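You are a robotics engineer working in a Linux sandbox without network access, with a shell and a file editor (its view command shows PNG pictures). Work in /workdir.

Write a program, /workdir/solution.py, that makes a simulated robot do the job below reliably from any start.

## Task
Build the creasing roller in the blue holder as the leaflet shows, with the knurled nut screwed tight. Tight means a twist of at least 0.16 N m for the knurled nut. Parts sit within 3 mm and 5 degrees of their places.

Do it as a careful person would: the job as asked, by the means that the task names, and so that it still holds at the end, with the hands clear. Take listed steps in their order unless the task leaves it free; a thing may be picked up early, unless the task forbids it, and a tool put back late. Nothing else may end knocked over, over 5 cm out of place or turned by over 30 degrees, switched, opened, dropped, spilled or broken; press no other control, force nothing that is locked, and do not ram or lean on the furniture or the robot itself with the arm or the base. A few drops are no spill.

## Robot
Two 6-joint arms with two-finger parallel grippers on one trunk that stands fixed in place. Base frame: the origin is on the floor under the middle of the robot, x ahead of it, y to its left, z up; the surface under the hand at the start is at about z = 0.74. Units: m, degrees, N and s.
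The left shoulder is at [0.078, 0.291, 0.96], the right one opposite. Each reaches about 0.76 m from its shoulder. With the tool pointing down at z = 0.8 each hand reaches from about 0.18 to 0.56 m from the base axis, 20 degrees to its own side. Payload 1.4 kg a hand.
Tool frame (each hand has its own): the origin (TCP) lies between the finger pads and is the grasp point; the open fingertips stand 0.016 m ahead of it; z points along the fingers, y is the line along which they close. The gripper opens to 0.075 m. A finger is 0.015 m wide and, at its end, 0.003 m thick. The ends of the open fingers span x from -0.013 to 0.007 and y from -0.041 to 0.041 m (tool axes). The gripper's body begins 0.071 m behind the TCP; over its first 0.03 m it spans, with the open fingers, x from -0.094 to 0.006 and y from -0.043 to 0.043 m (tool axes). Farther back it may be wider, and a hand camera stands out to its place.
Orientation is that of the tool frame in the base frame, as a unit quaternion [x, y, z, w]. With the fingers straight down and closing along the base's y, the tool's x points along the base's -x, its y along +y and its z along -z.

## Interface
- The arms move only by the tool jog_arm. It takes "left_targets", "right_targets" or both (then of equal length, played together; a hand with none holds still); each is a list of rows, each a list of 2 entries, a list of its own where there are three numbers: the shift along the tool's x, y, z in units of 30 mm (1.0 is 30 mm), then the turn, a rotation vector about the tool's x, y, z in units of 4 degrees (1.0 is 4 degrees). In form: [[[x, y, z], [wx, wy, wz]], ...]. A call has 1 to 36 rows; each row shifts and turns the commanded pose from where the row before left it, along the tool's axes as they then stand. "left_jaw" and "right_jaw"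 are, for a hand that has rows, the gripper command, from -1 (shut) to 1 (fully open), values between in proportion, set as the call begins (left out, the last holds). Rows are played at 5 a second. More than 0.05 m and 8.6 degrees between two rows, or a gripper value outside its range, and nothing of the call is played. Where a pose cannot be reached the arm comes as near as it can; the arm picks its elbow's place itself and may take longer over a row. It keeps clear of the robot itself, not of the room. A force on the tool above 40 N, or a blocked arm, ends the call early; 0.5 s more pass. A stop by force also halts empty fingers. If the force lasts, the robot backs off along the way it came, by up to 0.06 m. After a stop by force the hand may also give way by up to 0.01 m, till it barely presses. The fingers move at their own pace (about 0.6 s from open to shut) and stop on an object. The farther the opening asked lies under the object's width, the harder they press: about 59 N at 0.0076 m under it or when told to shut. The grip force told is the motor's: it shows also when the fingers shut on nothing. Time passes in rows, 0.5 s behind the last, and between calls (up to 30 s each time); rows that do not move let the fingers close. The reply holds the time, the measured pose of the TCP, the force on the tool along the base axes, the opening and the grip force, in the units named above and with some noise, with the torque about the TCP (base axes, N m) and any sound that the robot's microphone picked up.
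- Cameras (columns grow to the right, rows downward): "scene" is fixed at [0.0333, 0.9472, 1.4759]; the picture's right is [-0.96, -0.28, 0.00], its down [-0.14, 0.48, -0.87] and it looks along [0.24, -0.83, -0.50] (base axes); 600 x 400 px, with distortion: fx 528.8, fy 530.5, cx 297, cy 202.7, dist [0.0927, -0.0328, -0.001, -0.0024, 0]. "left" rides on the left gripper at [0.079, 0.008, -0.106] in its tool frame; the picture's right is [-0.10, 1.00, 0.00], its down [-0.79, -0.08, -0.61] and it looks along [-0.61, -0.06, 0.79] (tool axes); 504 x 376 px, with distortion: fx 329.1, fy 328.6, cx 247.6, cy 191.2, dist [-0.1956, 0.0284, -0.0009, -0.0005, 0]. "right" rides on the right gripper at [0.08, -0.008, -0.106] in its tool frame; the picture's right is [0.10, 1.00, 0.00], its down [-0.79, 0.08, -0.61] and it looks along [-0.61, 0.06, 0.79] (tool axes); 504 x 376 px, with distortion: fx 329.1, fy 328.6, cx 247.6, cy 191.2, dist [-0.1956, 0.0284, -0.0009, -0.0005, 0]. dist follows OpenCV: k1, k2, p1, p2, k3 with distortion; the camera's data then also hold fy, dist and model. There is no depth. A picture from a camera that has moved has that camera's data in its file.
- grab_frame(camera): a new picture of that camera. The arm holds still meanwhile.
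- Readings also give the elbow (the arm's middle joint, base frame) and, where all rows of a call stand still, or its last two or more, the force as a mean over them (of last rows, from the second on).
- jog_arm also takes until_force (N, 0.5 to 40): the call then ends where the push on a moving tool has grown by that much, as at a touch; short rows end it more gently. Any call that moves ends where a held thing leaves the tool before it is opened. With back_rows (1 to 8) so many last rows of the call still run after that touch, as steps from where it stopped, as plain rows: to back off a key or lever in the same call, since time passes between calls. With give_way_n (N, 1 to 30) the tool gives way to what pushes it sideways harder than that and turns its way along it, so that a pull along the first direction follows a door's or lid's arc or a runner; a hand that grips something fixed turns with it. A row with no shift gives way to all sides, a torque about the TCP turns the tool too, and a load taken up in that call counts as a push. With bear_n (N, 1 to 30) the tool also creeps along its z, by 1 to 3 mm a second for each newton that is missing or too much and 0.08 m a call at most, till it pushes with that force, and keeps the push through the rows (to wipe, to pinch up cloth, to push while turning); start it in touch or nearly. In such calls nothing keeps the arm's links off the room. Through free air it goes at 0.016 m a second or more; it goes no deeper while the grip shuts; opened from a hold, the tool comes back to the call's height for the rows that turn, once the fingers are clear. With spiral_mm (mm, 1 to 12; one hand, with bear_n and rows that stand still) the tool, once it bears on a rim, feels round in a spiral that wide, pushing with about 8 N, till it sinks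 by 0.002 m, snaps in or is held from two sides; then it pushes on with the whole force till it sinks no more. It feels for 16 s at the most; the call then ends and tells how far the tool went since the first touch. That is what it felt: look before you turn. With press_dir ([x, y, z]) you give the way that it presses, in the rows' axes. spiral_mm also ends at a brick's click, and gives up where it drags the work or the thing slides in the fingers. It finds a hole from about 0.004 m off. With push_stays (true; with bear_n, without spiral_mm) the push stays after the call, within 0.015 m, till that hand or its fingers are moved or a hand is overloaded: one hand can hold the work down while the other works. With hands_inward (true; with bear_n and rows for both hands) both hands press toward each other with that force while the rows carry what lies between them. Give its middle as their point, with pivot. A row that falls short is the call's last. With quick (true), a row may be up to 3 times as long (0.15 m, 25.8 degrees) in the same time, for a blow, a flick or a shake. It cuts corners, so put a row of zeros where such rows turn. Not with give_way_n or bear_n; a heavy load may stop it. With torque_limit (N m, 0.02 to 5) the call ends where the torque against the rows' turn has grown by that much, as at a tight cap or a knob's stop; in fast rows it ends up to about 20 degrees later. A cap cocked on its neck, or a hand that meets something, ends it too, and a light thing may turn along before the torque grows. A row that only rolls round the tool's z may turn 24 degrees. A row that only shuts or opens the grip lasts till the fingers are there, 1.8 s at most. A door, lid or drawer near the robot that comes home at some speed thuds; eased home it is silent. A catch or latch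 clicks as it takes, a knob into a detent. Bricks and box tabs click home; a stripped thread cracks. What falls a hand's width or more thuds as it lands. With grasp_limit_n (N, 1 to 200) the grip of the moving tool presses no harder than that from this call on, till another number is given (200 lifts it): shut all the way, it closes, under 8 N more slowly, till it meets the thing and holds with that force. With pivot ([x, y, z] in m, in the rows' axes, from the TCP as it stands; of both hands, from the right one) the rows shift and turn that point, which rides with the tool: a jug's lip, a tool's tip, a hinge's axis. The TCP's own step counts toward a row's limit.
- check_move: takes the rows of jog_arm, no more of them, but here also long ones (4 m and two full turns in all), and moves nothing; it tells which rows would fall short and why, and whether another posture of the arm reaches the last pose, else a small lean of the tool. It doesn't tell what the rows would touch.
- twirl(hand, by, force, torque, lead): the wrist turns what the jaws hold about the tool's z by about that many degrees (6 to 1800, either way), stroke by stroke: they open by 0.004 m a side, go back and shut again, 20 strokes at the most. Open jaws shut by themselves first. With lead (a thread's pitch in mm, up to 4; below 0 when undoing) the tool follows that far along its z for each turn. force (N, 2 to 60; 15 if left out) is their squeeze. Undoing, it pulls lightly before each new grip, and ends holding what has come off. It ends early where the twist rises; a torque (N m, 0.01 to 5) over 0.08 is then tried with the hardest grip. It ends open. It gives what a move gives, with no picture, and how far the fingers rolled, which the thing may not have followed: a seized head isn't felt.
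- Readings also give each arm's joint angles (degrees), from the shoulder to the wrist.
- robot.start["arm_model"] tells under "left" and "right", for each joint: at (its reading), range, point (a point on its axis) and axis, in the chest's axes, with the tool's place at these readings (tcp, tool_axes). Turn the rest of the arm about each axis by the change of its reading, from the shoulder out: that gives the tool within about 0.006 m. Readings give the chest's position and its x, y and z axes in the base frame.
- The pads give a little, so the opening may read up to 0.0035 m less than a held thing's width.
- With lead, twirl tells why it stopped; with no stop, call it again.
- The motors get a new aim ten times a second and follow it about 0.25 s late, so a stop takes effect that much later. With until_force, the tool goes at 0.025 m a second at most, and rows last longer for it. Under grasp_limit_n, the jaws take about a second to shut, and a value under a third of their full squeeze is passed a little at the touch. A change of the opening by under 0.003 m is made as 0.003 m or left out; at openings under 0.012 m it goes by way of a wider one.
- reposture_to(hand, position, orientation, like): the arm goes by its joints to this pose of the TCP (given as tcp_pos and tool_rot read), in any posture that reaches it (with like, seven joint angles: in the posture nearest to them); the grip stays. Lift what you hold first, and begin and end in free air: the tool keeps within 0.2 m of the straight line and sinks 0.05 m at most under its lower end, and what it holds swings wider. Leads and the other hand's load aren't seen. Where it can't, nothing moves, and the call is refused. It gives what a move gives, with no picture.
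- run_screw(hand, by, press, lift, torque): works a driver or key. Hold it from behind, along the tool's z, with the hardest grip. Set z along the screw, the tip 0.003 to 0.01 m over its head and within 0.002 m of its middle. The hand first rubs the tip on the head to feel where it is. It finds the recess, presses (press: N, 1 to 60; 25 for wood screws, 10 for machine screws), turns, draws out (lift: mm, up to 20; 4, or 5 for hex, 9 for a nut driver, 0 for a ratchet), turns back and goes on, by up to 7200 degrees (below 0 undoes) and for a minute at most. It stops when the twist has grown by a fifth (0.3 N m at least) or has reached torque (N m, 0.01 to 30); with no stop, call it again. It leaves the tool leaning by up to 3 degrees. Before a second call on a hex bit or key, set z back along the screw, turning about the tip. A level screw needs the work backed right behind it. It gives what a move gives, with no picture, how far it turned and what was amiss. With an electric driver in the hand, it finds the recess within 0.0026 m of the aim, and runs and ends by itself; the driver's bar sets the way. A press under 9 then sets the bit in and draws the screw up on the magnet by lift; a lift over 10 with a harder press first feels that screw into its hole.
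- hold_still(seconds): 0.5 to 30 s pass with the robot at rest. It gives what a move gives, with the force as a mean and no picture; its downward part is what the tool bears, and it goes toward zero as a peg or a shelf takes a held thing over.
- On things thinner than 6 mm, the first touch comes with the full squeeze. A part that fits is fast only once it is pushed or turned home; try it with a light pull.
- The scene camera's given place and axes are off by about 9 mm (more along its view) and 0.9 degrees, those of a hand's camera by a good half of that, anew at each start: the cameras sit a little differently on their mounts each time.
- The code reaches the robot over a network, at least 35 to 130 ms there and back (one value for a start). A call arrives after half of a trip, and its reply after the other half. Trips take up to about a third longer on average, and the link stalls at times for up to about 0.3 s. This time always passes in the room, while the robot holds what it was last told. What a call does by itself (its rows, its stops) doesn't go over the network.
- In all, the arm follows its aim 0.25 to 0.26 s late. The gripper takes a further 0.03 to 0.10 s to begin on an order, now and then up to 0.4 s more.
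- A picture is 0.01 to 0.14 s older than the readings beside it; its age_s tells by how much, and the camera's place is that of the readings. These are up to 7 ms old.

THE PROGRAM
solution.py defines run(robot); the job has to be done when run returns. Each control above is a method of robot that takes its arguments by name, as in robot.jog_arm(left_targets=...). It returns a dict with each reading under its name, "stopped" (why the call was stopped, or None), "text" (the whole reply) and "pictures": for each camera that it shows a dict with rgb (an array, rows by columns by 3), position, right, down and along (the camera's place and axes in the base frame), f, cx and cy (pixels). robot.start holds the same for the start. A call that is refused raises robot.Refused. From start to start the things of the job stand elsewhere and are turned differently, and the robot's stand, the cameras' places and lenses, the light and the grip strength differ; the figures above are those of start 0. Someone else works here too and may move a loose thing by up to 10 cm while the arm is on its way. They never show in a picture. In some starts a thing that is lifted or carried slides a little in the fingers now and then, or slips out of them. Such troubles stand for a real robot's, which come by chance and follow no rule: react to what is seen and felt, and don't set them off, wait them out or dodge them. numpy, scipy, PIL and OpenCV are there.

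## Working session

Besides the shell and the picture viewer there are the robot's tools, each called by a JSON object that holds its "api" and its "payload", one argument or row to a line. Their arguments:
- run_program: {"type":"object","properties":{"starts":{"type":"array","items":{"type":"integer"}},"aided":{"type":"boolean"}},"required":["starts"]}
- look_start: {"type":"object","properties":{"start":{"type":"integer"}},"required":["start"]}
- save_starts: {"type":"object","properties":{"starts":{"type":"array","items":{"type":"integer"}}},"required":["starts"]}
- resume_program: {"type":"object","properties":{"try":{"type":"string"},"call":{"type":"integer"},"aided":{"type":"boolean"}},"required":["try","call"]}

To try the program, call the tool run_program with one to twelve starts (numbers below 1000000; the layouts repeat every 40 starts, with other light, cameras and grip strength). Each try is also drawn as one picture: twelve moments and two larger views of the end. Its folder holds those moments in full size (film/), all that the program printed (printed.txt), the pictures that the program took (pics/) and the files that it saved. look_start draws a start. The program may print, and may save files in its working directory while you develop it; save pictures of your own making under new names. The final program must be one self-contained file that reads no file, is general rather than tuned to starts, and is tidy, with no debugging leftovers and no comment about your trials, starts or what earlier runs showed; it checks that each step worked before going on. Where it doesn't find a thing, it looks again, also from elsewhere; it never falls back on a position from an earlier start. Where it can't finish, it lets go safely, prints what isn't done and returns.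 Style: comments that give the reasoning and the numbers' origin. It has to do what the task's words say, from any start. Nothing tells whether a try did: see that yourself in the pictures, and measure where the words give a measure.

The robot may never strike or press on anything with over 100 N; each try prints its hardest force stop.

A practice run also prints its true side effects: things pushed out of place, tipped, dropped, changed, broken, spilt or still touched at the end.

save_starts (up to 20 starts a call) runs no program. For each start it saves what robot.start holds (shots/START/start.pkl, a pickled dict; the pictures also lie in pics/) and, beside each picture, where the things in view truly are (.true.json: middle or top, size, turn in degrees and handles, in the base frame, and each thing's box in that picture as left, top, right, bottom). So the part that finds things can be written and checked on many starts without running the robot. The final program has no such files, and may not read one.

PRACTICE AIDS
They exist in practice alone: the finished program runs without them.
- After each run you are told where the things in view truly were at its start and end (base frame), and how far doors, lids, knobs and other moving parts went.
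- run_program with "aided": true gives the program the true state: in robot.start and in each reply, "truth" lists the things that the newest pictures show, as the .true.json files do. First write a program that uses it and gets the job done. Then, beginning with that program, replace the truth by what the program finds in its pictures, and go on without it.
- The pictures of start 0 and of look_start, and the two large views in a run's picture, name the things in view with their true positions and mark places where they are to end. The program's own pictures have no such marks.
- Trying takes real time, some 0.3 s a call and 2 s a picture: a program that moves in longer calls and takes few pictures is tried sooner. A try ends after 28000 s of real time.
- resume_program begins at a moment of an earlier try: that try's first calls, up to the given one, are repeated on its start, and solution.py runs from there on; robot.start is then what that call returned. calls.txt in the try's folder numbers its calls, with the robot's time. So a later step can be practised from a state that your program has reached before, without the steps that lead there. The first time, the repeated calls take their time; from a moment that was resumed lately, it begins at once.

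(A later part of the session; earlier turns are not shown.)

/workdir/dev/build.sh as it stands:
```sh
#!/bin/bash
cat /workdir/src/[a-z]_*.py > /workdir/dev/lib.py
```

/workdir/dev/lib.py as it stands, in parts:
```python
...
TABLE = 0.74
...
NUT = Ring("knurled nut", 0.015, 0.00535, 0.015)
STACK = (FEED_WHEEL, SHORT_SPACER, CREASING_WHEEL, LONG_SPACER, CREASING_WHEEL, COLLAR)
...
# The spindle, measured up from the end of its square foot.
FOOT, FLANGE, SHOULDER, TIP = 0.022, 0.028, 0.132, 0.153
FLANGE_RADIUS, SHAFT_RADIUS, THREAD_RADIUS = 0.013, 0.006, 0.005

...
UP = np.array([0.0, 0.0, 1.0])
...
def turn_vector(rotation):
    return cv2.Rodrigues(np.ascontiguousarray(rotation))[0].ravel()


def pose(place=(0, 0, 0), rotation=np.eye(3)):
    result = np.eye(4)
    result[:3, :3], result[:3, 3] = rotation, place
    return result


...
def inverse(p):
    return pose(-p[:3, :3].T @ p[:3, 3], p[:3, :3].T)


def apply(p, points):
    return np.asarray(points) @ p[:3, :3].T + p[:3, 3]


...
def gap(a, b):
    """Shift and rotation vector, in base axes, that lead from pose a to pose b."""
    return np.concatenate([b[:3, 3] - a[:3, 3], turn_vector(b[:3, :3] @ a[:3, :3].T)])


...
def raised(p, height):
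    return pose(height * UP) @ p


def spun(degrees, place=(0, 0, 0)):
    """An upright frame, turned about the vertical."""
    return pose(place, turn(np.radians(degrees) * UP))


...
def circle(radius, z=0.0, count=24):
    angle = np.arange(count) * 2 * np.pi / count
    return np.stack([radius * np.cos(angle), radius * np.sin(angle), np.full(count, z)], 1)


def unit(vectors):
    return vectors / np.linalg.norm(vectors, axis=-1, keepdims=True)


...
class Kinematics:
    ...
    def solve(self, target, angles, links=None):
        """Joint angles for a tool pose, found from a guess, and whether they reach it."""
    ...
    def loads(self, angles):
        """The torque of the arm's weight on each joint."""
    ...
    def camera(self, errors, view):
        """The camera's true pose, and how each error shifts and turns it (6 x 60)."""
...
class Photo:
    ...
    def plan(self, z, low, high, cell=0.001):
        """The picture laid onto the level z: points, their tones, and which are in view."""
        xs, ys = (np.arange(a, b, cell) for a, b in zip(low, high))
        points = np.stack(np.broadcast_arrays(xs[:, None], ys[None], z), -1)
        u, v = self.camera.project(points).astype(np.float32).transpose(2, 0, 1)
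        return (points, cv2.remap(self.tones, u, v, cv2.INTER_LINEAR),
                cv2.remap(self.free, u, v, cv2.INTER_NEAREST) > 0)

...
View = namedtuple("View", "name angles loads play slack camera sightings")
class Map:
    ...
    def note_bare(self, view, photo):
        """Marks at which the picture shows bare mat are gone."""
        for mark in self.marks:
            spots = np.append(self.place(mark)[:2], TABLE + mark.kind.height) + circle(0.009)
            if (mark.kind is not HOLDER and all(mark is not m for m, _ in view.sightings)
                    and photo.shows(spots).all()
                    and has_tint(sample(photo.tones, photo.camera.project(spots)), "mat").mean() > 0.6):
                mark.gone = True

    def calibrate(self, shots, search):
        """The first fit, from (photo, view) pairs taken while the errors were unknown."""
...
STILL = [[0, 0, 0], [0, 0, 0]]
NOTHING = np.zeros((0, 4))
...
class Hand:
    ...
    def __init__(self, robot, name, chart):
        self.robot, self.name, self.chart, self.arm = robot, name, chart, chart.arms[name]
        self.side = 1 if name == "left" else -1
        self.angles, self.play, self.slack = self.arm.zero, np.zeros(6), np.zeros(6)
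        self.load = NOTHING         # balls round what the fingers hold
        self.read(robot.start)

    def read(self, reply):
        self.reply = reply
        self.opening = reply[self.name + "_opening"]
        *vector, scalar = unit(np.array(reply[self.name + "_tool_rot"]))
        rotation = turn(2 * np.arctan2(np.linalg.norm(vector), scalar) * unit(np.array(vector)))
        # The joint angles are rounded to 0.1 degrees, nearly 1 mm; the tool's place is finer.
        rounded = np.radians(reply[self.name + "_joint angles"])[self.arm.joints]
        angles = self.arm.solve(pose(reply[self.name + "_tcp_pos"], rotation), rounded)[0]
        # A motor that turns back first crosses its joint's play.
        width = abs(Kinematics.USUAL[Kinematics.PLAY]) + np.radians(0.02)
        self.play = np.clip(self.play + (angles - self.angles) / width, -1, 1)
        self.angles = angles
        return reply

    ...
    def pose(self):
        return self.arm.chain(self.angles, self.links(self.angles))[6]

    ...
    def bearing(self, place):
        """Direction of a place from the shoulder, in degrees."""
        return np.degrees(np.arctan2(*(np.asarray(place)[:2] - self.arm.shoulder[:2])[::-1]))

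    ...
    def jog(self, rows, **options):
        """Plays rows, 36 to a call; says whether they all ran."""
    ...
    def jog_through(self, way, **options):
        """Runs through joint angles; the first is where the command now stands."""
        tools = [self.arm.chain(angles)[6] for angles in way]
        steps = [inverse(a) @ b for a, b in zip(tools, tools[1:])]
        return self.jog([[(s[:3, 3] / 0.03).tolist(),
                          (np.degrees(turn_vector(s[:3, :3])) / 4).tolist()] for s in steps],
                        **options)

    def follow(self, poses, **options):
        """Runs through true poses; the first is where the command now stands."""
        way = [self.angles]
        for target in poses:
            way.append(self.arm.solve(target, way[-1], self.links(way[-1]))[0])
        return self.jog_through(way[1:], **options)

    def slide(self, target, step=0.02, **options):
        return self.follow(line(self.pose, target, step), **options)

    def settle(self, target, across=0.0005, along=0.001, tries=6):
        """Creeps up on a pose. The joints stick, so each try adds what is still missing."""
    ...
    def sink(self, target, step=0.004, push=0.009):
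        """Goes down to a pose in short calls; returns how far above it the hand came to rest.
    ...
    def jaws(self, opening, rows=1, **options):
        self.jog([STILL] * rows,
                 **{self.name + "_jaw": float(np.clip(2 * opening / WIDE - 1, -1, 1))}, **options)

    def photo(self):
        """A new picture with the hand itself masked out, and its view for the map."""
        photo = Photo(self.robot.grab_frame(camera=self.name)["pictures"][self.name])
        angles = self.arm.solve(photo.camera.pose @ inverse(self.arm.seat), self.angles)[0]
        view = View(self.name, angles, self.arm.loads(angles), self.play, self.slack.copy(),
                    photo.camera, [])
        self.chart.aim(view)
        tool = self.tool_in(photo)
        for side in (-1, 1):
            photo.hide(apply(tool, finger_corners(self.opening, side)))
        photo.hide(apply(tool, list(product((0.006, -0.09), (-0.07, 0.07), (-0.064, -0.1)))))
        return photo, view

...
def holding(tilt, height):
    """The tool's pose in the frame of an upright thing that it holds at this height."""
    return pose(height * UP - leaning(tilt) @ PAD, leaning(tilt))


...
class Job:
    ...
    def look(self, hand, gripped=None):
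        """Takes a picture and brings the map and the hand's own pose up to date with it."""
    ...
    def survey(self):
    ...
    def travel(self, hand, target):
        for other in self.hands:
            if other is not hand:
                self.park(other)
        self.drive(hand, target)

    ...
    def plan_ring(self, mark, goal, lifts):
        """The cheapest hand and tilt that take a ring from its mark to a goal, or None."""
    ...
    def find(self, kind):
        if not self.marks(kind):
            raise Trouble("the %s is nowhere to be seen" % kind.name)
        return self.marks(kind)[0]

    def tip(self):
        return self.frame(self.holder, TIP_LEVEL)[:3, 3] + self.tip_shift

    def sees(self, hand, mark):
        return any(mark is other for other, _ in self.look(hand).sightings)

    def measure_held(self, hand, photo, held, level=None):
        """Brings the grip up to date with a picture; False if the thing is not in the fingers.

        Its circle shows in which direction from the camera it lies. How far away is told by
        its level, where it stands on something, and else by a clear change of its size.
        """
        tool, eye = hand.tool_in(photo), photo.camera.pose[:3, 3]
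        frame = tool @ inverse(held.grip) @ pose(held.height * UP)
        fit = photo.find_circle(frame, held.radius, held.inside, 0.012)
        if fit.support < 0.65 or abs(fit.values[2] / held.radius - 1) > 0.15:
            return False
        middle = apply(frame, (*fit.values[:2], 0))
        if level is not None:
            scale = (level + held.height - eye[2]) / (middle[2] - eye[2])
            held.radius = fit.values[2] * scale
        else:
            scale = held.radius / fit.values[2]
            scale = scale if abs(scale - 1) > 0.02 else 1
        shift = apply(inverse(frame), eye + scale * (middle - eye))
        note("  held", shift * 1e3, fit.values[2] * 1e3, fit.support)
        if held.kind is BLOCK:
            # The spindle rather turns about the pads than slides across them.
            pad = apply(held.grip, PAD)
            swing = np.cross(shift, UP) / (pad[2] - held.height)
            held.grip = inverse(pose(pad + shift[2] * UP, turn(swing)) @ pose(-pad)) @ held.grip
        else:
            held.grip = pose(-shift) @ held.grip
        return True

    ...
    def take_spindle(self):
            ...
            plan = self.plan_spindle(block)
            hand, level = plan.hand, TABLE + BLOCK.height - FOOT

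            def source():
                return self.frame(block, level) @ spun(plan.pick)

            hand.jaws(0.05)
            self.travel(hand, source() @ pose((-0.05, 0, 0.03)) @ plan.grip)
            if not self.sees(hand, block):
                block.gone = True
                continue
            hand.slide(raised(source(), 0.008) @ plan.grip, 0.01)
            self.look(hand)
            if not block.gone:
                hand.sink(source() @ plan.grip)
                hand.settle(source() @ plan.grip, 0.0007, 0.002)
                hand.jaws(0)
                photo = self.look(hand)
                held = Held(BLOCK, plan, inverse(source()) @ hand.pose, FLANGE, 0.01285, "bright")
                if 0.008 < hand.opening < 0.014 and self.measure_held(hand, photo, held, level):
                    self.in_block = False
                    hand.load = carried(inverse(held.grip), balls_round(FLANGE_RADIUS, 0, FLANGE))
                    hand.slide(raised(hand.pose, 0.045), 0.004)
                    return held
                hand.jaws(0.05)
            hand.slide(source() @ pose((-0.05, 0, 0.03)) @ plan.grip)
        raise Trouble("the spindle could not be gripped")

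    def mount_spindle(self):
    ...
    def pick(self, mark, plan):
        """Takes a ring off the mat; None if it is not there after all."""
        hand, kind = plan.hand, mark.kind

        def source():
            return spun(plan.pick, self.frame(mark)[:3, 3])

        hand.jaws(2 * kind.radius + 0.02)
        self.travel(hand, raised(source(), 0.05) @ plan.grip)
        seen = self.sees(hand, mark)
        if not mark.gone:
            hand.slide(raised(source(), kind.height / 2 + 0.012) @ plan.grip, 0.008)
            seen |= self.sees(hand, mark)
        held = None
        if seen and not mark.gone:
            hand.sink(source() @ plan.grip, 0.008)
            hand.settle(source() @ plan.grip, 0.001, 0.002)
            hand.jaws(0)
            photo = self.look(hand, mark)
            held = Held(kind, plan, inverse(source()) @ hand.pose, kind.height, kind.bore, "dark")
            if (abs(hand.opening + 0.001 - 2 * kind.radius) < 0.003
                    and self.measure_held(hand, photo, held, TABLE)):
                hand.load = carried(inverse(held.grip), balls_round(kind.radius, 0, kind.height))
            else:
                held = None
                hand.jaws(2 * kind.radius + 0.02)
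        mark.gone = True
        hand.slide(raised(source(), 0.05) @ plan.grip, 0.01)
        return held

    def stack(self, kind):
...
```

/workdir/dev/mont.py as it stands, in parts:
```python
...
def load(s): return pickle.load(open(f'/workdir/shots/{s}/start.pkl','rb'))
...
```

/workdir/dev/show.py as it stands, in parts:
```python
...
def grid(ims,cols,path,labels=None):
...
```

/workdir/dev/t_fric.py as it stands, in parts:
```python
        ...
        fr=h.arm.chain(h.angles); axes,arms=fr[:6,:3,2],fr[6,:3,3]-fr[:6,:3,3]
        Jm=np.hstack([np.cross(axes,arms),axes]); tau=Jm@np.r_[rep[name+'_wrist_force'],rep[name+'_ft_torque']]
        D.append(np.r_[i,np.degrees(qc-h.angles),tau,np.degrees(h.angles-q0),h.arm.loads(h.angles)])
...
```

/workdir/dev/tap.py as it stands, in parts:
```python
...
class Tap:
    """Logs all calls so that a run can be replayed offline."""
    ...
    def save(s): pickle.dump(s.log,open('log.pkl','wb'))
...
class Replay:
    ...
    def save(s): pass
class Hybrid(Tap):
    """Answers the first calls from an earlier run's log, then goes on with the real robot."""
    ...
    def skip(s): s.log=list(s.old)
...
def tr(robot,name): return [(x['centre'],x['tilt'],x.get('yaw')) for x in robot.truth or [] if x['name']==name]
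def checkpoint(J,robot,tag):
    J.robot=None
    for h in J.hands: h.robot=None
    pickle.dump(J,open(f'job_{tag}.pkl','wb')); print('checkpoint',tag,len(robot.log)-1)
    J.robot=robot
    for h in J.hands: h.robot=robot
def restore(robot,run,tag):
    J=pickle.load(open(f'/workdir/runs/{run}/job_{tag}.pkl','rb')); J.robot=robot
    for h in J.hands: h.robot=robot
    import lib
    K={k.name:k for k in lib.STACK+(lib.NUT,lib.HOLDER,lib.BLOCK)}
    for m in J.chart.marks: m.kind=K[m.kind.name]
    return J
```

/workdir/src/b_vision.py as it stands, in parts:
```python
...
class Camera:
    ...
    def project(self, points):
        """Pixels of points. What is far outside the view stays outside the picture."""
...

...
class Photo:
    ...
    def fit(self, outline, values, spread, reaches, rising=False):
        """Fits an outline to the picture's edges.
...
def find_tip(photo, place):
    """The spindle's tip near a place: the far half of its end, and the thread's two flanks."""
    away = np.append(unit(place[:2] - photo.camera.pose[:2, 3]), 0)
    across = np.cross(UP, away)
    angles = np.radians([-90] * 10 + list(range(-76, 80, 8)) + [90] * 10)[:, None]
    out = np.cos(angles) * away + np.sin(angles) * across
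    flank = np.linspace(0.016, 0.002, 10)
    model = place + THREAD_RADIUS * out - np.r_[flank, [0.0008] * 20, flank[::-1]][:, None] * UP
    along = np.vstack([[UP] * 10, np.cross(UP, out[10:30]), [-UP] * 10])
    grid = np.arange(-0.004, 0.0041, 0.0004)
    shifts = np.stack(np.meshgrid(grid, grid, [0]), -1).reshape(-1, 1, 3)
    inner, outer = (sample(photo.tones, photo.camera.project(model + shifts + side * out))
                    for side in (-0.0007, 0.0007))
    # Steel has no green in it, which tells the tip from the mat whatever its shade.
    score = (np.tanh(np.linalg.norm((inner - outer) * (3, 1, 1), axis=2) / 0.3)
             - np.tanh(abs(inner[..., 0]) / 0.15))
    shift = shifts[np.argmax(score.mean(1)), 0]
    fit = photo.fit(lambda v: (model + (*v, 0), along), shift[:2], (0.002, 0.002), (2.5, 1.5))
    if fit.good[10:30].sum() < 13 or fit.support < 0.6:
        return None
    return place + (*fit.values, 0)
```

```bash
cd /workdir/dev; python3 - <<'EOF'
from lib import *
from scipy.spatial.transform import Rotation as Ro
import pickle
np.set_printoptions(precision=2,suppress=True)
R=Ro.from_quat([0.292, 0.946, -0.037, 0.137]).as_matrix()
print(R.T@(np.array([0.2381,0.0469,1.0398])-[0.3218,-0.0192,0.9605])*1e3)
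log=pickle.load(open('/workdir/runs/016_start8/log.pkl','rb')); s=log[0][2]
for n in ('left','right'):
    R=Ro.from_quat(s[n+'_tool_rot']).as_matrix(); print(n,R.T@(np.array(s['pictures'][n]['position'])-s[n+'_tcp_pos'])*1e3)
    for i,(f,k,r) in enumerate(log):
        if f=='grab_frame' and k['camera']==n:
            p=log[i-1][2]; kk=log[i-1][1]; R=Ro.from_quat(p[n+'_tool_rot']).as_matrix(); rows=kk.get(n+'_targets',[[[0,0,0]]])
            print('  ',i,R.T@(np.array(r['pictures'][n]['position'])-p[n+'_tcp_pos'])*1e3,'last row mm %.1f'%(np.linalg.norm(rows[-1][0])*30),np.array(p[n+'_tcp_pos']))
EOF
```

```text
[  79.87    8.37 -105.9 ]
left [  79.64    8.16 -106.07]
   3 [  79.84    8.32 -105.91] last row mm 24.9 [0.28 0.18 0.97]
   5 [  79.55    8.06 -105.88] last row mm 26.4 [0.44 0.18 0.97]
   7 [  79.7     7.7  -106.17] last row mm 6.9 [0.4  0.12 0.97]
   9 [  79.59    7.84 -106.13] last row mm 24.9 [0.4  0.36 0.97]
   11 [  79.34    7.85 -105.83] last row mm 9.8 [0.32 0.12 0.97]
   13 [  78.99    8.1  -106.35] last row mm 19.3 [ 0.4  -0.    0.97]
   15 [  78.86    7.72 -106.06] last row mm 25.6 [0.44 0.24 0.97]
   34 [  79.36    8.05 -106.1 ] last row mm 28.5 [0.31 0.16 0.88]
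   36 [  79.75    8.19 -106.03] last row mm 9.6 [0.34 0.12 0.86]
   42 [  79.82    8.07 -106.25] last row mm 0.0 [0.34 0.12 0.85]
   45 [  79.81    8.12 -106.1 ] last row mm 24.5 [ 0.39 -0.05  0.91]
   50 [  79.72    8.07 -106.01] last row mm 1.5 [ 0.39 -0.06  0.88]
   63 [  79.35    8.42 -105.9 ] last row mm 6.1 [ 0.39 -0.06  0.88]
   65 [  79.36    8.15 -106.47] last row mm 4.0 [ 0.39 -0.05  0.89]
   70 [  79.68    7.86 -105.79] last row mm 1.4 [ 0.39 -0.05  0.88]
   85 [  79.52    7.9  -106.05] last row mm 1.3 [ 0.39 -0.06  0.86]
   88 [  80.24    7.98 -105.67] last row mm 10.0 [ 0.34 -0.03  0.89]
   131 [  79.95    7.66 -106.02] last row mm 28.7 [ 0.24 -0.18  0.82]
   133 [  80.39    7.84 -105.81] last row mm 7.0 [ 0.24 -0.18  0.79]
   138 [  79.44    8.1  -106.41] last row mm 0.0 [ 0.23 -0.18  0.77]
   141 [  80.03    8.   -105.55] last row mm 27.3 [ 0.41 -0.03  0.95]
   147 [  79.69    7.9  -105.9 ] last row mm 1.3 [ 0.39 -0.06  0.93]
   167 [  79.61    7.77 -106.09] last row mm 11.8 [ 0.39 -0.05  0.96]
right [  79.96   -8.52 -106.97]
   18 [  79.79   -7.94 -106.93] last row mm 28.1 [ 0.28 -0.18  0.97]
   20 [  79.77   -7.95 -107.49] last row mm 26.9 [ 0.44 -0.18  0.97]
   22 [  79.99   -7.79 -107.26] last row mm 7.3 [ 0.4  -0.12  0.97]
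   24 [  80.71   -7.51 -107.01] last row mm 24.8 [ 0.4  -0.36  0.97]
   26 [  79.43   -8.22 -107.08] last row mm 9.7 [ 0.32 -0.12  0.97]
   28 [  79.32   -8.06 -107.23] last row mm 19.2 [0.4  0.   0.98]
   30 [  78.93   -8.54 -107.58] last row mm 25.8 [ 0.44 -0.24  0.97]
   92 [  79.94   -8.71 -107.28] last row mm 29.3 [ 0.52 -0.1   0.81]
   94 [  80.1    -7.94 -107.21] last row mm 6.4 [ 0.53 -0.1   0.78]
   99 [  80.02   -8.3  -107.46] last row mm 0.0 [ 0.52 -0.1   0.76]
   102 [  79.96   -7.24 -107.41] last row mm 27.3 [ 0.36 -0.01  0.95]
   109 [  79.79   -7.75 -107.56] last row mm 1.0 [ 0.38 -0.04  0.93]
   127 [  80.14   -6.89 -107.44] last row mm 11.8 [ 0.38 -0.04  0.95]
   171 [  79.99   -7.53 -107.3 ] last row mm 28.2 [ 0.28 -0.1   0.82]
   173 [  79.94   -8.1  -107.33] last row mm 7.0 [ 0.28 -0.1   0.78]
   178 [  79.93   -7.46 -107.15] last row mm 0.0 [ 0.28 -0.1   0.76]
   181 [  79.61   -8.05 -107.36] last row mm 23.4 [ 0.36 -0.01  0.95]
   186 [  79.96   -8.15 -107.03] last row mm 1.3 [ 0.38 -0.04  0.93]
   204 [  80.11   -7.98 -107.16] last row mm 12.0 [ 0.38 -0.04  0.96]
   207 [  79.68   -8.57 -107.15] last row mm 26.4 [ 0.43 -0.15  0.82]
   209 [  79.84   -8.01 -107.36] last row mm 6.9 [ 0.43 -0.15  0.79]
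   215 [  80.06   -7.81 -107.  ] last row mm 0.0 [ 0.43 -0.15  0.76]
   218 [  79.85   -8.36 -107.33] last row mm 29.8 [ 0.36 -0.02  0.96]
   224 [  79.89   -7.86 -107.11] last row mm 1.3 [ 0.38 -0.04  0.94]
   232 [  79.96   -8.24 -107.58] last row mm 6.4 [ 0.38 -0.04  0.93]
   238 [  79.92   -7.58 -107.4 ] last row mm 1.5 [ 0.38 -0.04  0.93]
   262 [  80.48   -8.34 -107.63] last row mm 10.9 [ 0.38 -0.04  0.96]
   265 [  80.38   -8.11 -107.34] last row mm 23.2 [0.27 0.02 0.81]
```

```bash
cd /workdir; python3 - <<'EOF'
s=open('src/d_motion.py').read()
s=s.replace('''        self.load = NOTHING         # balls round what the fingers hold
''','''        self.load = NOTHING         # balls round what the fingers hold
        self.misreads = []          # the tool by each picture, seen from the tool as read
''')
s=s.replace('''        angles = self.arm.solve(pose(reply[self.name + "_tcp_pos"], rotation), rounded)[0]
''','''        self.reading = pose(reply[self.name + "_tcp_pos"], rotation)
        misread = np.median(self.misreads or [np.zeros(3)], 0)
        angles = self.arm.solve(self.reading @ pose(misread), rounded)[0]
''')
s=s.replace('''        return self.jog([[(s[:3, 3] / 0.03).tolist(),
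                          (np.degrees(turn_vector(s[:3, :3])) / 4).tolist()] for s in steps],
                        **options)''','''        rows = [[(s[:3, 3] / 0.03).tolist(), (np.degrees(turn_vector(s[:3, :3])) / 4).tolist()]
                for s in steps]
        # After a brisk move the arm needs a moment more to come to rest.
        return self.jog(rows + [STILL] * (1 + int(np.linalg.norm(rows[-1][0]) > 0.1)), **options)''')
s=s.replace('''        angles = self.arm.solve(photo.camera.pose @ inverse(self.arm.seat), self.angles)[0]
        view = View(self.name, angles, self.arm.loads(angles), self.play, self.slack.copy(),
                    photo.camera, [])
''','''        tool = photo.camera.pose @ inverse(self.arm.seat)
        self.misreads.append(apply(inverse(self.reading), tool[:3, 3]))
        self.angles = self.arm.solve(tool, self.angles)[0]
        view = View(self.name, self.angles, self.arm.loads(self.angles), self.play,
                    self.slack.copy(), photo.camera, [])
''')
open('src/d_motion.py','w').write(s)
s=open('src/b_vision.py').read()
s=s.replace('''    flank = np.linspace(0.016, 0.002, 10)
    model = place + THREAD_RADIUS * out - np.r_[flank, [0.0008] * 20, flank[::-1]][:, None] * UP
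''','''    flank = np.linspace(0.016, 0.003, 10)
    depth = np.r_[flank, [0] * 20, flank[::-1]][:, None]
    model = place + np.where(depth, THREAD_RADIUS, END_RADIUS) * out - depth * UP
''').replace("list(range(-76, 80, 8))","list(range(-57, 60, 6))")
open('src/b_vision.py','w').write(s)
s=open('src/a_base.py').read()
s=s.replace("FLANGE_RADIUS, SHAFT_RADIUS, THREAD_RADIUS = 0.013, 0.006, 0.005","FLANGE_RADIUS, SHAFT_RADIUS, THREAD_RADIUS, END_RADIUS = 0.013, 0.006, 0.0049, 0.0041")
open('src/a_base.py','w').write(s)
EOF
dev/build.sh; cd dev; cat > t_tip.py <<'EOF'
import lib
from lib import *
from tap import *
from show import grid
robot=Replay('016_start8'); robot.log=robot.all[:89]
J=restore(robot,'014_start8','0'); J.tip_shift=np.zeros(3); ims=[]
H={h.name:h for h in J.hands}
for h in J.hands: h.misreads=[]
while len(robot.log)<len(robot.all):
    n,k,r=robot.all[len(robot.log)]
    if n!='grab_frame':
        r=getattr(robot,n)(); [h.read(r) for h in J.hands]; continue
    h=H[k['camera']]; ph=J.look(h); i=len(robot.log)-1
    if i not in (102,127,141,167,181,204,218,262): continue
    place=find_tip(ph,J.tip())
    if place is None: print(i,'none'); continue
    away = np.append(unit(place[:2] - ph.camera.pose[:2, 3]), 0); across = np.cross(UP, away)
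    ang=np.radians([-90] * 10 + list(range(-75, 80, 5)) + [90] * 10)[:, None]; out=np.cos(ang)*away+np.sin(ang)*across
    fl=np.linspace(0.016,0.003,10); depth=np.r_[fl,[0]*31,fl[::-1]][:,None]; along=np.vstack([[UP]*10,np.cross(UP,out[10:41]),[-UP]*10])
    f=ph.fit(lambda v:(place+np.where(depth,v[2],v[3])*out-depth*UP+(*v[:2],0),along),[0,0,0.0049,0.0041],[0.002]*4,(2,1.5,1.5))
    print(i,(place-J.tip())*1e3,f.values*1e3,f.support,'view',np.degrees(np.arccos(unit(ph.camera.pose[:3,3]-place)[2])).round())
    im=r['pictures'][h.name]['rgb']; a=ph.camera.project(place).round().astype(int)-(30,40)
    cr=cv2.resize(im[a[1]:a[1]+60,a[0]:a[0]+60],None,fx=8,fy=8,interpolation=cv2.INTER_CUBIC)
    for p,ok in zip(f.pixels,f.good): cv2.circle(cr,tuple(((p-a+0.5)*8).round().astype(int)),2,(255,255,0) if ok else (255,0,0),-1)
    ims.append(cr)
grid(ims,4,'/workdir/v/a.png')
EOF
python3 t_tip.py
```

```text
102 [-0.21 -1.19  0.  ] [0.3  0.15 4.72 3.82] 0.9607843137254902 view 39.0
127 [-0.63 -1.03  0.  ] [0.33 0.24 5.01 3.75] 0.9607843137254902 view 36.0
141 [-0.35  0.02  0.  ] [ 0.01 -0.03  4.84  4.08] 0.9019607843137255 view 44.0
167 [-0.27  0.    0.  ] [ 0.13 -0.12  4.95  3.97] 0.9803921568627451 view 41.0
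181 [-0.61 -0.91  0.  ] [0.41 0.2  4.76 3.7 ] 0.9607843137254902 view 38.0
204 [-0.35 -0.95  0.  ] [0.05 0.12 5.05 3.99] 0.9607843137254902 view 35.0
218 [-0.69 -0.88  0.  ] [0.14 0.02 4.91 3.99] 0.9803921568627451 view 36.0
262 [-0.21 -1.13  0.  ] [0.15 0.1  5.02 3.96] 0.9019607843137255 view 35.0
```

View /workdir/v/a.png

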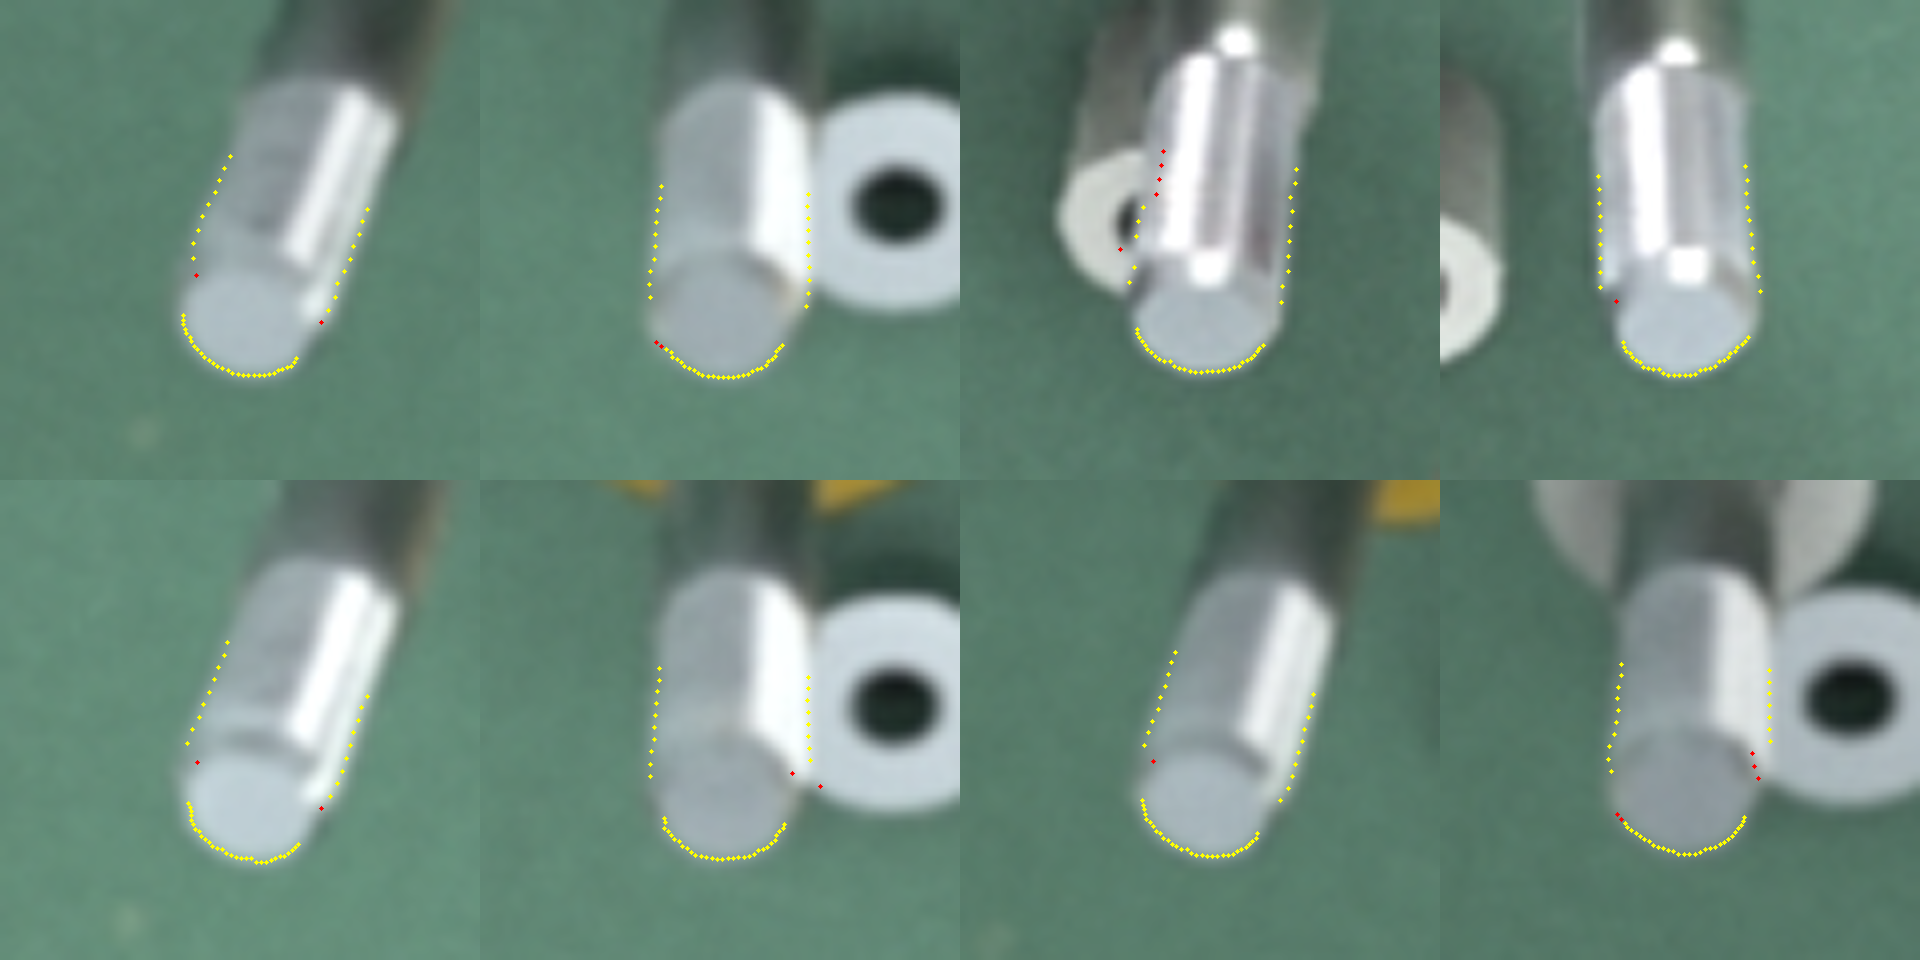

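```bash
cd /workdir; python3 - <<'EOF'
import json,glob,collections
f=glob.glob('shots/8/pics/*true.json')[0]; d=json.load(open(f)); d=d if isinstance(d,list) else d.get('things',d)
for t in d:
    if any(k in t['name'] for k in ('spindle','nut','collar')): print(t)
s=open('src/a_base.py').read().replace("0.132, 0.153","0.132, 0.1524").replace("0.0049, 0.0041","0.0049, 0.00395"); open('src/a_base.py','w').write(s)
s=open('src/f_steps.py').read()
old=s[s.index("        seen = self.sees(hand, mark)"):s.index("            hand.sink(source() @ plan.grip, 0.008)")]
s=s.replace(old,'''        held, mark = None, self.sight(hand, mark)
        if mark:
            hand.slide(raised(source(), kind.height / 2 + 0.012) @ plan.grip, 0.008)
            mark = self.sight(hand, mark)
        if mark:
''')
s=s.replace('''        mark.gone = True
        hand.slide(raised(source(), 0.05) @ plan.grip, 0.01)
''','''            mark.gone = True
        hand.slide(raised(hand.pose, max(TABLE + 0.06 - hand.pose[2, 3], 0.001)), 0.01)
''')
old=s[s.index("    def sees(self"):s.index("    def measure_held")]
s=s.replace(old,'''    def sight(self, hand, mark):
        """Looks for a thing at its mark; returns the mark it has now, or None if it's away."""
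        for other, _ in self.look(hand).sightings:
            if (other.kind is mark.kind and
                    np.linalg.norm((self.chart.place(other) - self.chart.place(mark))[:2]) < 0.005):
                return other
        mark.gone = True
        return None

''')
s=s.replace('''            if not self.sees(hand, block):
                block.gone = True
                continue
''','''            block = self.sight(hand, block)
            if not block:
                continue
''').replace('''            self.look(hand)
            if not block.gone:
''','''            home = hand.pose
            block = self.sight(hand, block)
            if block:
''').replace('''            hand.slide(source() @ pose((-0.05, 0, 0.03)) @ plan.grip)
        raise''','''            hand.slide(home @ inverse(plan.grip) @ pose((-0.05, 0, 0.03)) @ plan.grip)
        raise''')
open('src/f_steps.py','w').write(s)
EOF
dev/build.sh; cat > solution.py <<'EOF'
import sys; sys.path.insert(0,'/workdir/dev')
from lib import *
from tap import *
def run(robot):
    robot=Tap(robot)
    try:
        J=Job(robot); J.survey(); checkpoint(J,robot,'survey')
        J.mount_spindle(); checkpoint(J,robot,'0')
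        for i,kind in enumerate(STACK,1):
            J.stack(kind); checkpoint(J,robot,str(i))
    finally: robot.save()
EOF
```

```text
{'name': 'steel spindle', 'centre': [0.343, 0.122, 0.824], 'size': [0.026, 0.026, 0.153], 'yaw': -107.0, 'tilt': 0, 'foot_top_z': [0.748, 0.901], 'box': [280, 253, 293, 309]}
{'name': 'steel collar', 'centre': [0.439, 0.024, 0.746], 'size': [0.032, 0.032, 0.012], 'yaw': -156.0, 'tilt': 0, 'foot_top_z': [0.74, 0.752], 'box': [243, 271, 258, 284]}
{'name': 'knurled nut', 'centre': [0.315, -0.29, 0.747], 'size': [0.031, 0.031, 0.015], 'yaw': 112.0, 'tilt': 0, 'foot_top_z': [0.74, 0.755], 'box': [313, 196, 324, 206]}
{'name': 'spindle block', 'centre': [0.343, 0.122, 0.755], 'size': [0.07, 0.07, 0.03], 'yaw': -107.0, 'tilt': 0, 'foot_top_z': [0.74, 0.77], 'box': [264, 289, 309, 331]}
```

{"api": "run_program", "payload": {
  "starts": [8],
  "aided": true
}}

```text
start 8: the program ran to its end; ended at 463 s after 295 calls; force stops 0; side effects: none; picture: runs/018_start8/film.png
truly, at the start (base frame, m): steel spindle middle [0.343, 0.122, 0.824], turned -107.0 degrees; feed wheel middle [0.524, -0.101, 0.749], turned 37.0 degrees; short spacer middle [0.234, -0.164, 0.748], turned -80.0 degrees; creasing wheel middle [0.288, -0.105, 0.747], turned -173.0 degrees; long spacer middle [0.428, -0.153, 0.756], turned -128.0 degrees; creasing wheel middle [0.273, 0.009, 0.747], turned -93.0 degrees; steel collar middle [0.439, 0.024, 0.746], turned -156.0 degrees; knurled nut middle [0.315, -0.29, 0.747], turned 112.0 degrees; spindle block middle [0.343, 0.122, 0.755], turned -107.0 degrees; gusset envelope right flap middle [0.349, 0.331, 0.741], turned to -0.0 degrees (shut 90.0, open 0.0); gusset envelope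 right gusset middle [0.349, 0.36, 0.741], turned to -0.0 degrees (shut 90.0, open 0.0); leaflet middle [0.702, -0.095, 0.873], turned -96.0 degrees; gusset envelope middle [0.349, 0.45, 0.741], turned -90.0 degrees; gusset envelope bottom gusset middle [0.281, 0.45, 0.741], turned to 0.0 degrees (shut 90.0, open 0.0); gusset envelope bottom flap middle [0.233, 0.45, 0.741], turned to 0.0 degrees (shut 90.0, open 0.0); gusset envelope top gusset middle [0.419, 0.45, 0.741], turned to 0.0 degrees (shut 90.0, open 0.0)
truly, at the end (base frame, m): steel spindle middle [0.387, -0.05, 0.828], turned -90.0 degrees; feed wheel middle [0.387, -0.05, 0.789], turned 54.0 degrees; short spacer middle [0.387, -0.05, 0.806], turned -42.0 degrees; creasing wheel middle [0.387, -0.051, 0.821], turned 168.0 degrees; long spacer middle [0.387, -0.051, 0.844], turned -112.0 degrees; creasing wheel middle [0.387, -0.05, 0.867], turned -127.0 degrees; steel collar middle [0.387, -0.05, 0.88], turned -129.0 degrees; knurled nut middle [0.315, -0.29, 0.747], turned 112.0 degrees; spindle block middle [0.34, 0.123, 0.755], turned -107.0 degrees; gusset envelope bottom gusset middle [0.281, 0.45, 0.741], turned to 0.0 degrees (shut 90.0, open 0.0); gusset envelope bottom flap middle [0.233, 0.45, 0.741], turned to 0.0 degrees (shut 90.0, open 0.0); gusset envelope right gusset middle [0.349, 0.36, 0.741], turned to -0.0 degrees (shut 90.0, open 0.0); gusset envelope right flap middle [0.349, 0.331, 0.741], turned to -0.0 degrees (shut 90.0, open 0.0); gusset envelope middle [0.349, 0.45, 0.741], turned -90.0 degrees; gusset envelope top gusset middle [0.419, 0.45, 0.741], turned to 0.0 degrees (shut 90.0, open 0.0); gusset envelope left gusset middle [0.349, 0.54, 0.741], turned to -0.0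 degrees (shut 90.0, open 0.0)
truly, parts that move: gusset envelope right flap turns from 90 (shut) to 0 (open) degrees: -0 at the start, -0 to -0 on the way, -0 at the end; gusset envelope right gusset turns from 90 (shut) to 0 (open) degrees: -0 at the start, -0 to -0 on the way, -0 at the end; gusset envelope bottom gusset turns from 90 (shut) to 0 (open) degrees: 0 at the start, 0 to 0 on the way, 0 at the end; gusset envelope bottom flap turns from 90 (shut) to 0 (open) degrees: 0 at the start, 0 to 0 on the way, 0 at the end; gusset envelope top gusset turns from 90 (shut) to 0 (open) degrees: 0 at the start, 0 to 0 on the way, 0 at the end; gusset envelope top flap turns from 90 (shut) to 0 (open) degrees: 0 at the start, 0 to 0 on the way, 0 at the end; gusset envelope tab turns from 90 (shut) to 0 (open) degrees: 0 at the start, 0 to 0 on the way, 0 at the end; gusset envelope left gusset turns from 90 (shut) to 0 (open) degrees: -0 at the start, -0 to -0 on the way, -0 at the end
[([0.386, -0.05, 0.915], 0)]
  aimed [-0.03  0.19  3.07]
  past shoulder -0.38419156142477373
  down -0.6749062064552724 0.07614558437463978
  end [([0.387, -0.05, 0.806], 0)] [([0.387, -0.05, 0.828], 0)]
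checkpoint 2 148
creasing wheel right 1.0481124805642277 10.0
  held [-0.89 -0.08  0.  ] 6.360107010411567 1.0
  held [ 0.01  0.   -0.  ] 6.3585726801210685 1.0
  ring [-25.13  30.6   24.26] [([0.363, -0.02, 0.935], 1), ([0.273, 0.009, 0.747], 0)]
  tip True [-0.34 -0.73  0.  ]
  held [-0.01  0.01 -0.  ] 6.37147166516186 1.0
  ring [-0.21  0.43  3.48] [([0.388, -0.049, 0.913], 1), ([0.273, 0.009, 0.747], 0)]
  aimed [-0.21  0.43  3.48]
  past shoulder -0.7637328631184825
  down -0.7089298745192041 0.07334150190339075
  end [([0.387, -0.051, 0.821], 0), ([0.273, 0.009, 0.747], 0)] [([0.387, -0.05, 0.828], 0)]
checkpoint 3 186
long spacer right 1.0002321797271154 10.0
  held [-0.39  0.15  0.  ] 6.413390697154139 0.85
  held [-0.02 -0.01  0.  ] 6.415571447080809 0.95
  ring [-18.04  23.26  25.77] [([0.368, -0.028, 0.948], 0)]
  tip True [-0.17 -0.95  0.  ]
  held [ 0.02 -0.05  0.  ] 6.411846229632891 0.85
  ring [ 0.75 -0.6   3.86] [([0.387, -0.051, 0.925], 0)]
  aimed [0.3  0.93 3.32]
  past shoulder -1.3115283779818743
  down -1.7437701285334395 0.07539999999999991
  end [([0.387, -0.051, 0.844], 0)] [([0.387, -0.05, 0.828], 0)]
checkpoint 4 230
creasing wheel right 1.0452593830184262 10.0
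  held [0.11 0.38 0.  ] 6.455236726802612 1.0
  held [ 0.    0.01 -0.  ] 6.43758810542614 1.0
  ring [-27.63  35.08  21.84] [([0.387, -0.051, 0.821], 0), ([0.358, -0.015, 0.933], 0)]
  tip True [ 0.08 -1.01  0.  ]
  held [-0.  0.  0.] 6.428350936166378 1.0
  ring [0.09 0.41 2.87] [([0.387, -0.051, 0.821], 0), ([0.387, -0.05, 0.914], 0)]
  aimed [0.09 0.41 2.87]
  past shoulder -1.004969573528025
  down -1.4935954415228325 0.04339999999999988
  end [([0.387, -0.051, 0.821], 0), ([0.387, -0.05, 0.867], 0)] [([0.387, -0.05, 0.828], 0)]
checkpoint 5 264
steel collar right 1.1704859304012107 10.0
  held [-0.03 -0.13  0.  ] 6.375450194186961 1.0
  held [ 0.04 -0.02  0.  ] 6.3442436235279285 1.0
  ring [-20.76  25.12  23.86] [([0.366, -0.025, 0.934], 1)]
  tip True [ 0.08 -0.72  0.  ]
  held [ 0.   -0.01  0.  ] 6.354202961566094 0.975
  ring [ 0.08 -0.18  4.36] [([0.388, -0.05, 0.914], 0)]
  aimed [ 0.08 -0.18  4.36]
  past shoulder 0.24646017906104767
  down -0.3535398209391083 0.02939999999999987
  end [([0.387, -0.05, 0.88], 0)] [([0.387, -0.05, 0.828], 0)]
checkpoint 6 295
```

```bash
cd /workdir; cat >> dev/tap.py <<'EOF'
def extra(r): return [l for l in r['text'].split('\n') if not l.startswith(('left','right','chest','clock','truth'))]
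EOF
cat > solution.py <<'EOF'
import sys; sys.path.insert(0,'/workdir/dev')
from lib import *
from tap import *
def run(robot):
    robot=Hybrid(robot,'018_start8',295); robot.skip()
    try:
        J=restore(robot,'018_start8','6'); kind=NUT
        mark=J.find(kind); plan=J.plan_ring(mark,pose(J.tip()),(0.02,-0.02)); h=plan.hand; print(plan.cost,plan.place,h.bearing(J.tip()))
        held=J.pick(mark,plan); print(h.opening); b=h.bearing(J.tip())
        over=lambda lift,yaw,side=0: spun(b+yaw,J.tip())@pose((0,side,lift))@held.grip
        def rep(tag,yaw):
            ph=J.look(h); g=gap(over(0,yaw),h.pose)
            print(len(robot.log)-1,tag,g[:3]*1e3,np.degrees(g[3:]),'F',h.reply[h.name+'_wrist_force'],h.reply[h.name+'_ft_torque'],h.opening,tr(robot,kind.name),tr(robot,'steel spindle'),extra(h.reply)); return ph
        J.travel(h,over(0.022,60,0.033)); ph=rep('side',60); J.measure_held(h,ph,held)
        tip=find_tip(ph,J.tip()); J.tip_shift+=tip-J.tip(); print(J.tip_shift*1e3)
        h.slide(over(0.022,60),0.01); h.slide(over(0.013,60),0.005); h.sink(over(0.004,60)); J.measure_held(h,rep('hover',60),held)
        h.settle(over(0.004,60),0.0004,0.0025); checkpoint(J,robot,'hover'); pickle.dump((held.grip,held.radius,h.name),open('held.pkl','wb'))
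        print(h.sink(over(-0.012,60),0.003)); rep('down',60)
        h.follow([over(-0.003*(i>0),60-6*i) for i in range(21)]); rep('turned',-60)
        h.slide(raised(h.pose,0.012),0.003); rep('pulled',-60)
    finally: robot.save()
EOF
```

```text
(no output)
```

{"api": "resume_program", "payload": {
  "try": "018_start8",
  "call": 295,
  "aided": true
}}

```text
start 8: the program ran to its end; ended at 520 s after 40 calls; force stops 0; side effects: cr nut is still touched; picture: runs/019_start8/film.png
truly, at the start (base frame, m): steel spindle middle [0.343, 0.122, 0.824], turned -107.0 degrees; feed wheel middle [0.524, -0.101, 0.749], turned 37.0 degrees; short spacer middle [0.234, -0.164, 0.748], turned -80.0 degrees; creasing wheel middle [0.288, -0.105, 0.747], turned -173.0 degrees; long spacer middle [0.428, -0.153, 0.756], turned -128.0 degrees; creasing wheel middle [0.273, 0.009, 0.747], turned -93.0 degrees; steel collar middle [0.439, 0.024, 0.746], turned -156.0 degrees; knurled nut middle [0.315, -0.29, 0.747], turned 112.0 degrees; spindle block middle [0.343, 0.122, 0.755], turned -107.0 degrees; gusset envelope right flap middle [0.349, 0.331, 0.741], turned to -0.0 degrees (shut 90.0, open 0.0); gusset envelope right gusset middle [0.349, 0.36, 0.741], turned to -0.0 degrees (shut 90.0, open 0.0); leaflet middle [0.702, -0.095, 0.873], turned -96.0 degrees; gusset envelope middle [0.349, 0.45, 0.741], turned -90.0 degrees; gusset envelope bottom gusset middle [0.281, 0.45, 0.741], turned to 0.0 degrees (shut 90.0, open 0.0); gusset envelope bottom flap middle [0.233, 0.45, 0.741], turned to 0.0 degrees (shut 90.0, open 0.0); gusset envelope top gusset middle [0.419, 0.45, 0.741], turned to 0.0 degrees (shut 90.0, open 0.0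)
truly, at the end (base frame, m): steel spindle middle [0.387, -0.05, 0.828], turned -92.0 degrees; feed wheel middle [0.387, -0.049, 0.789], turned 53.0 degrees; short spacer middle [0.387, -0.049, 0.806], turned -44.0 degrees; creasing wheel middle [0.387, -0.05, 0.821], turned 167.0 degrees; long spacer middle [0.387, -0.05, 0.844], turned -113.0 degrees; creasing wheel middle [0.388, -0.05, 0.867], turned -128.0 degrees; steel collar middle [0.387, -0.05, 0.88], turned -130.0 degrees; knurled nut middle [0.388, -0.049, 0.903], turned 59.0 degrees; spindle block middle [0.34, 0.123, 0.755], turned -107.0 degrees; gusset envelope bottom gusset middle [0.281, 0.45, 0.741], turned to 0.0 degrees (shut 90.0, open 0.0); gusset envelope bottom flap middle [0.233, 0.45, 0.741], turned to 0.0 degrees (shut 90.0, open 0.0); gusset envelope right gusset middle [0.349, 0.36, 0.741], turned to -0.0 degrees (shut 90.0, open 0.0); gusset envelope right flap middle [0.349, 0.331, 0.741], turned to -0.0 degrees (shut 90.0, open 0.0); gusset envelope middle [0.349, 0.45, 0.741], turned -90.0 degrees; gusset envelope top gusset middle [0.419, 0.45, 0.741], turned to 0.0 degrees (shut 90.0, open 0.0); leaflet middle [0.702, -0.095, 0.873], turned -96.0 degrees
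truly, parts that move: gusset envelope right flap turns from 90 (shut) to 0 (open) degrees: -0 at the start, -0 to -0 on the way, -0 at the end; gusset envelope right gusset turns from 90 (shut) to 0 (open) degrees: -0 at the start, -0 to -0 on the way, -0 at the end; gusset envelope bottom gusset turns from 90 (shut) to 0 (open) degrees: 0 at the start, 0 to 0 on the way, 0 at the end; gusset envelope bottom flap turns from 90 (shut) to 0 (open) degrees: 0 at the start, 0 to 0 on the way, 0 at the end; gusset envelope top gusset turns from 90 (shut) to 0 (open) degrees: 0 at the start, 0 to 0 on the way, 0 at the end; gusset envelope top flap turns from 90 (shut) to 0 (open) degrees: 0 at the start, 0 to 0 on the way, 0 at the end; gusset envelope tab turns from 90 (shut) to 0 (open) degrees: 0 at the start, 0 to 0 on the way, 0 at the end; gusset envelope left gusset turns from 90 (shut) to 0 (open) degrees: -0 at the start, -0 to -0 on the way, -0 at the end
1.1651926933129968 37.19467588809815 37.19467588809815
  held [0.12 0.23 0.  ] 5.365254446924843 1.0
0.0295
308 side [-34.32  -6.    24.93] [-0.17 -0.7  -0.07] F [-0.2, -0.4, -1.9] [-0.05, -0.01, -0.04] 0.0294 [([0.353, -0.057, 0.938], 1, 179.0)] [([0.387, -0.05, 0.828], 0, -90.0)] []
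  held [-0.02  0.04  0.  ] 5.363926117252541 1.0
[ 0.44 -0.54  0.  ]
314 hover [-0.55 -0.68  2.62] [-0.09  0.22  0.09] F [0.3, 0.5, -0.6] [-0.02, 0.03, -0.02] 0.0294 [([0.387, -0.051, 0.915], 1, 179.0)] [([0.387, -0.05, 0.828], 0, -90.0)] []
  held [ 0.01 -0.01  0.  ] 5.373286522888865 1.0
checkpoint hover 320
0.0023867946462897693
331 down [-0.5   0.44 -9.53] [ 0.16 -0.24 -0.  ] F [-2.0, -1.5, -0.3] [0.01, 0.03, -0.06] 0.0294 [([0.387, -0.05, 0.903], 0, 178.0)] [([0.387, -0.05, 0.828], 0, -90.0)] []
333 turned [ 0.3   0.72 -9.77] [-0.08 -0.18  0.78] F [1.6, 1.4, 3.8] [-0.01, -0.04, -0.01] 0.0294 [([0.387, -0.05, 0.903], 0, 59.0)] [([0.387, -0.05, 0.828], 0, -92.0)] []
335 pulled [ 1.2   0.68 -9.51] [-0.4   0.19  0.64] F [0.3, -0.7, -3.8] [0.06, -0.09, 0.02] 0.0294 [([0.388, -0.049, 0.903], 1, 59.0)] [([0.387, -0.05, 0.828], 0, -92.0)] []
```

```bash
cd /workdir; cat > solution.py <<'EOF'
import sys; sys.path.insert(0,'/workdir/dev')
from lib import *
from tap import *
def run(robot):
    robot=Hybrid(robot,'019_start8',333); robot.skip()
    try:
        J=restore(robot,'019_start8','hover'); kind=NUT; h=J.hands[1]; h.read(robot.log[332][2]); h.load=NOTHING
        b=h.bearing(J.tip()); grip=holding(10,0.0105); depth=0.0098
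        over=lambda yaw,d: spun(b+yaw,J.tip()-d*UP)@grip
        def rep(tag,yaw,look=True):
            if look: J.look(h)
            g=gap(over(yaw,depth),h.pose)
            print(len(robot.log)-1,tag,g[:3]*1e3,np.degrees(g[3:]),'F',h.reply[h.name+'_wrist_force'],h.reply[h.name+'_ft_torque'],h.opening,*([tr(robot,kind.name),tr(robot,'steel spindle')] if look else []),extra(h.reply))
        yaw=-60
        for n in range(18):
            h.jaws(0.042)
            h.follow([h.pose]+[over(a,depth) for a in np.arange(yaw,91,7.5)[1:]])
            h.settle(over(90,depth),0.001,0.0015,3); h.jaws(0); rep('grip',90,False)
            p=h.pose
            ok=h.follow([over(90,depth)]+[over(a,depth+0.002+0.0015*(90-a)/360) for a in np.arange(84,-91,-6)],torque_limit=0.25)
            yaw=-90+np.degrees(gap(over(-90,depth),h.pose)[5]) if ok else -90+np.degrees(turn_vector((inverse(over(0,0))@h.pose)[:3,:3])[2])*-1+90
            depth+=0.0015*(90-yaw)/360; rep('turned',yaw)
            if not ok: break
        checkpoint(J,robot,'stop'); print(yaw,depth)
    finally: robot.save()
EOF
```

```text
(no output)
```

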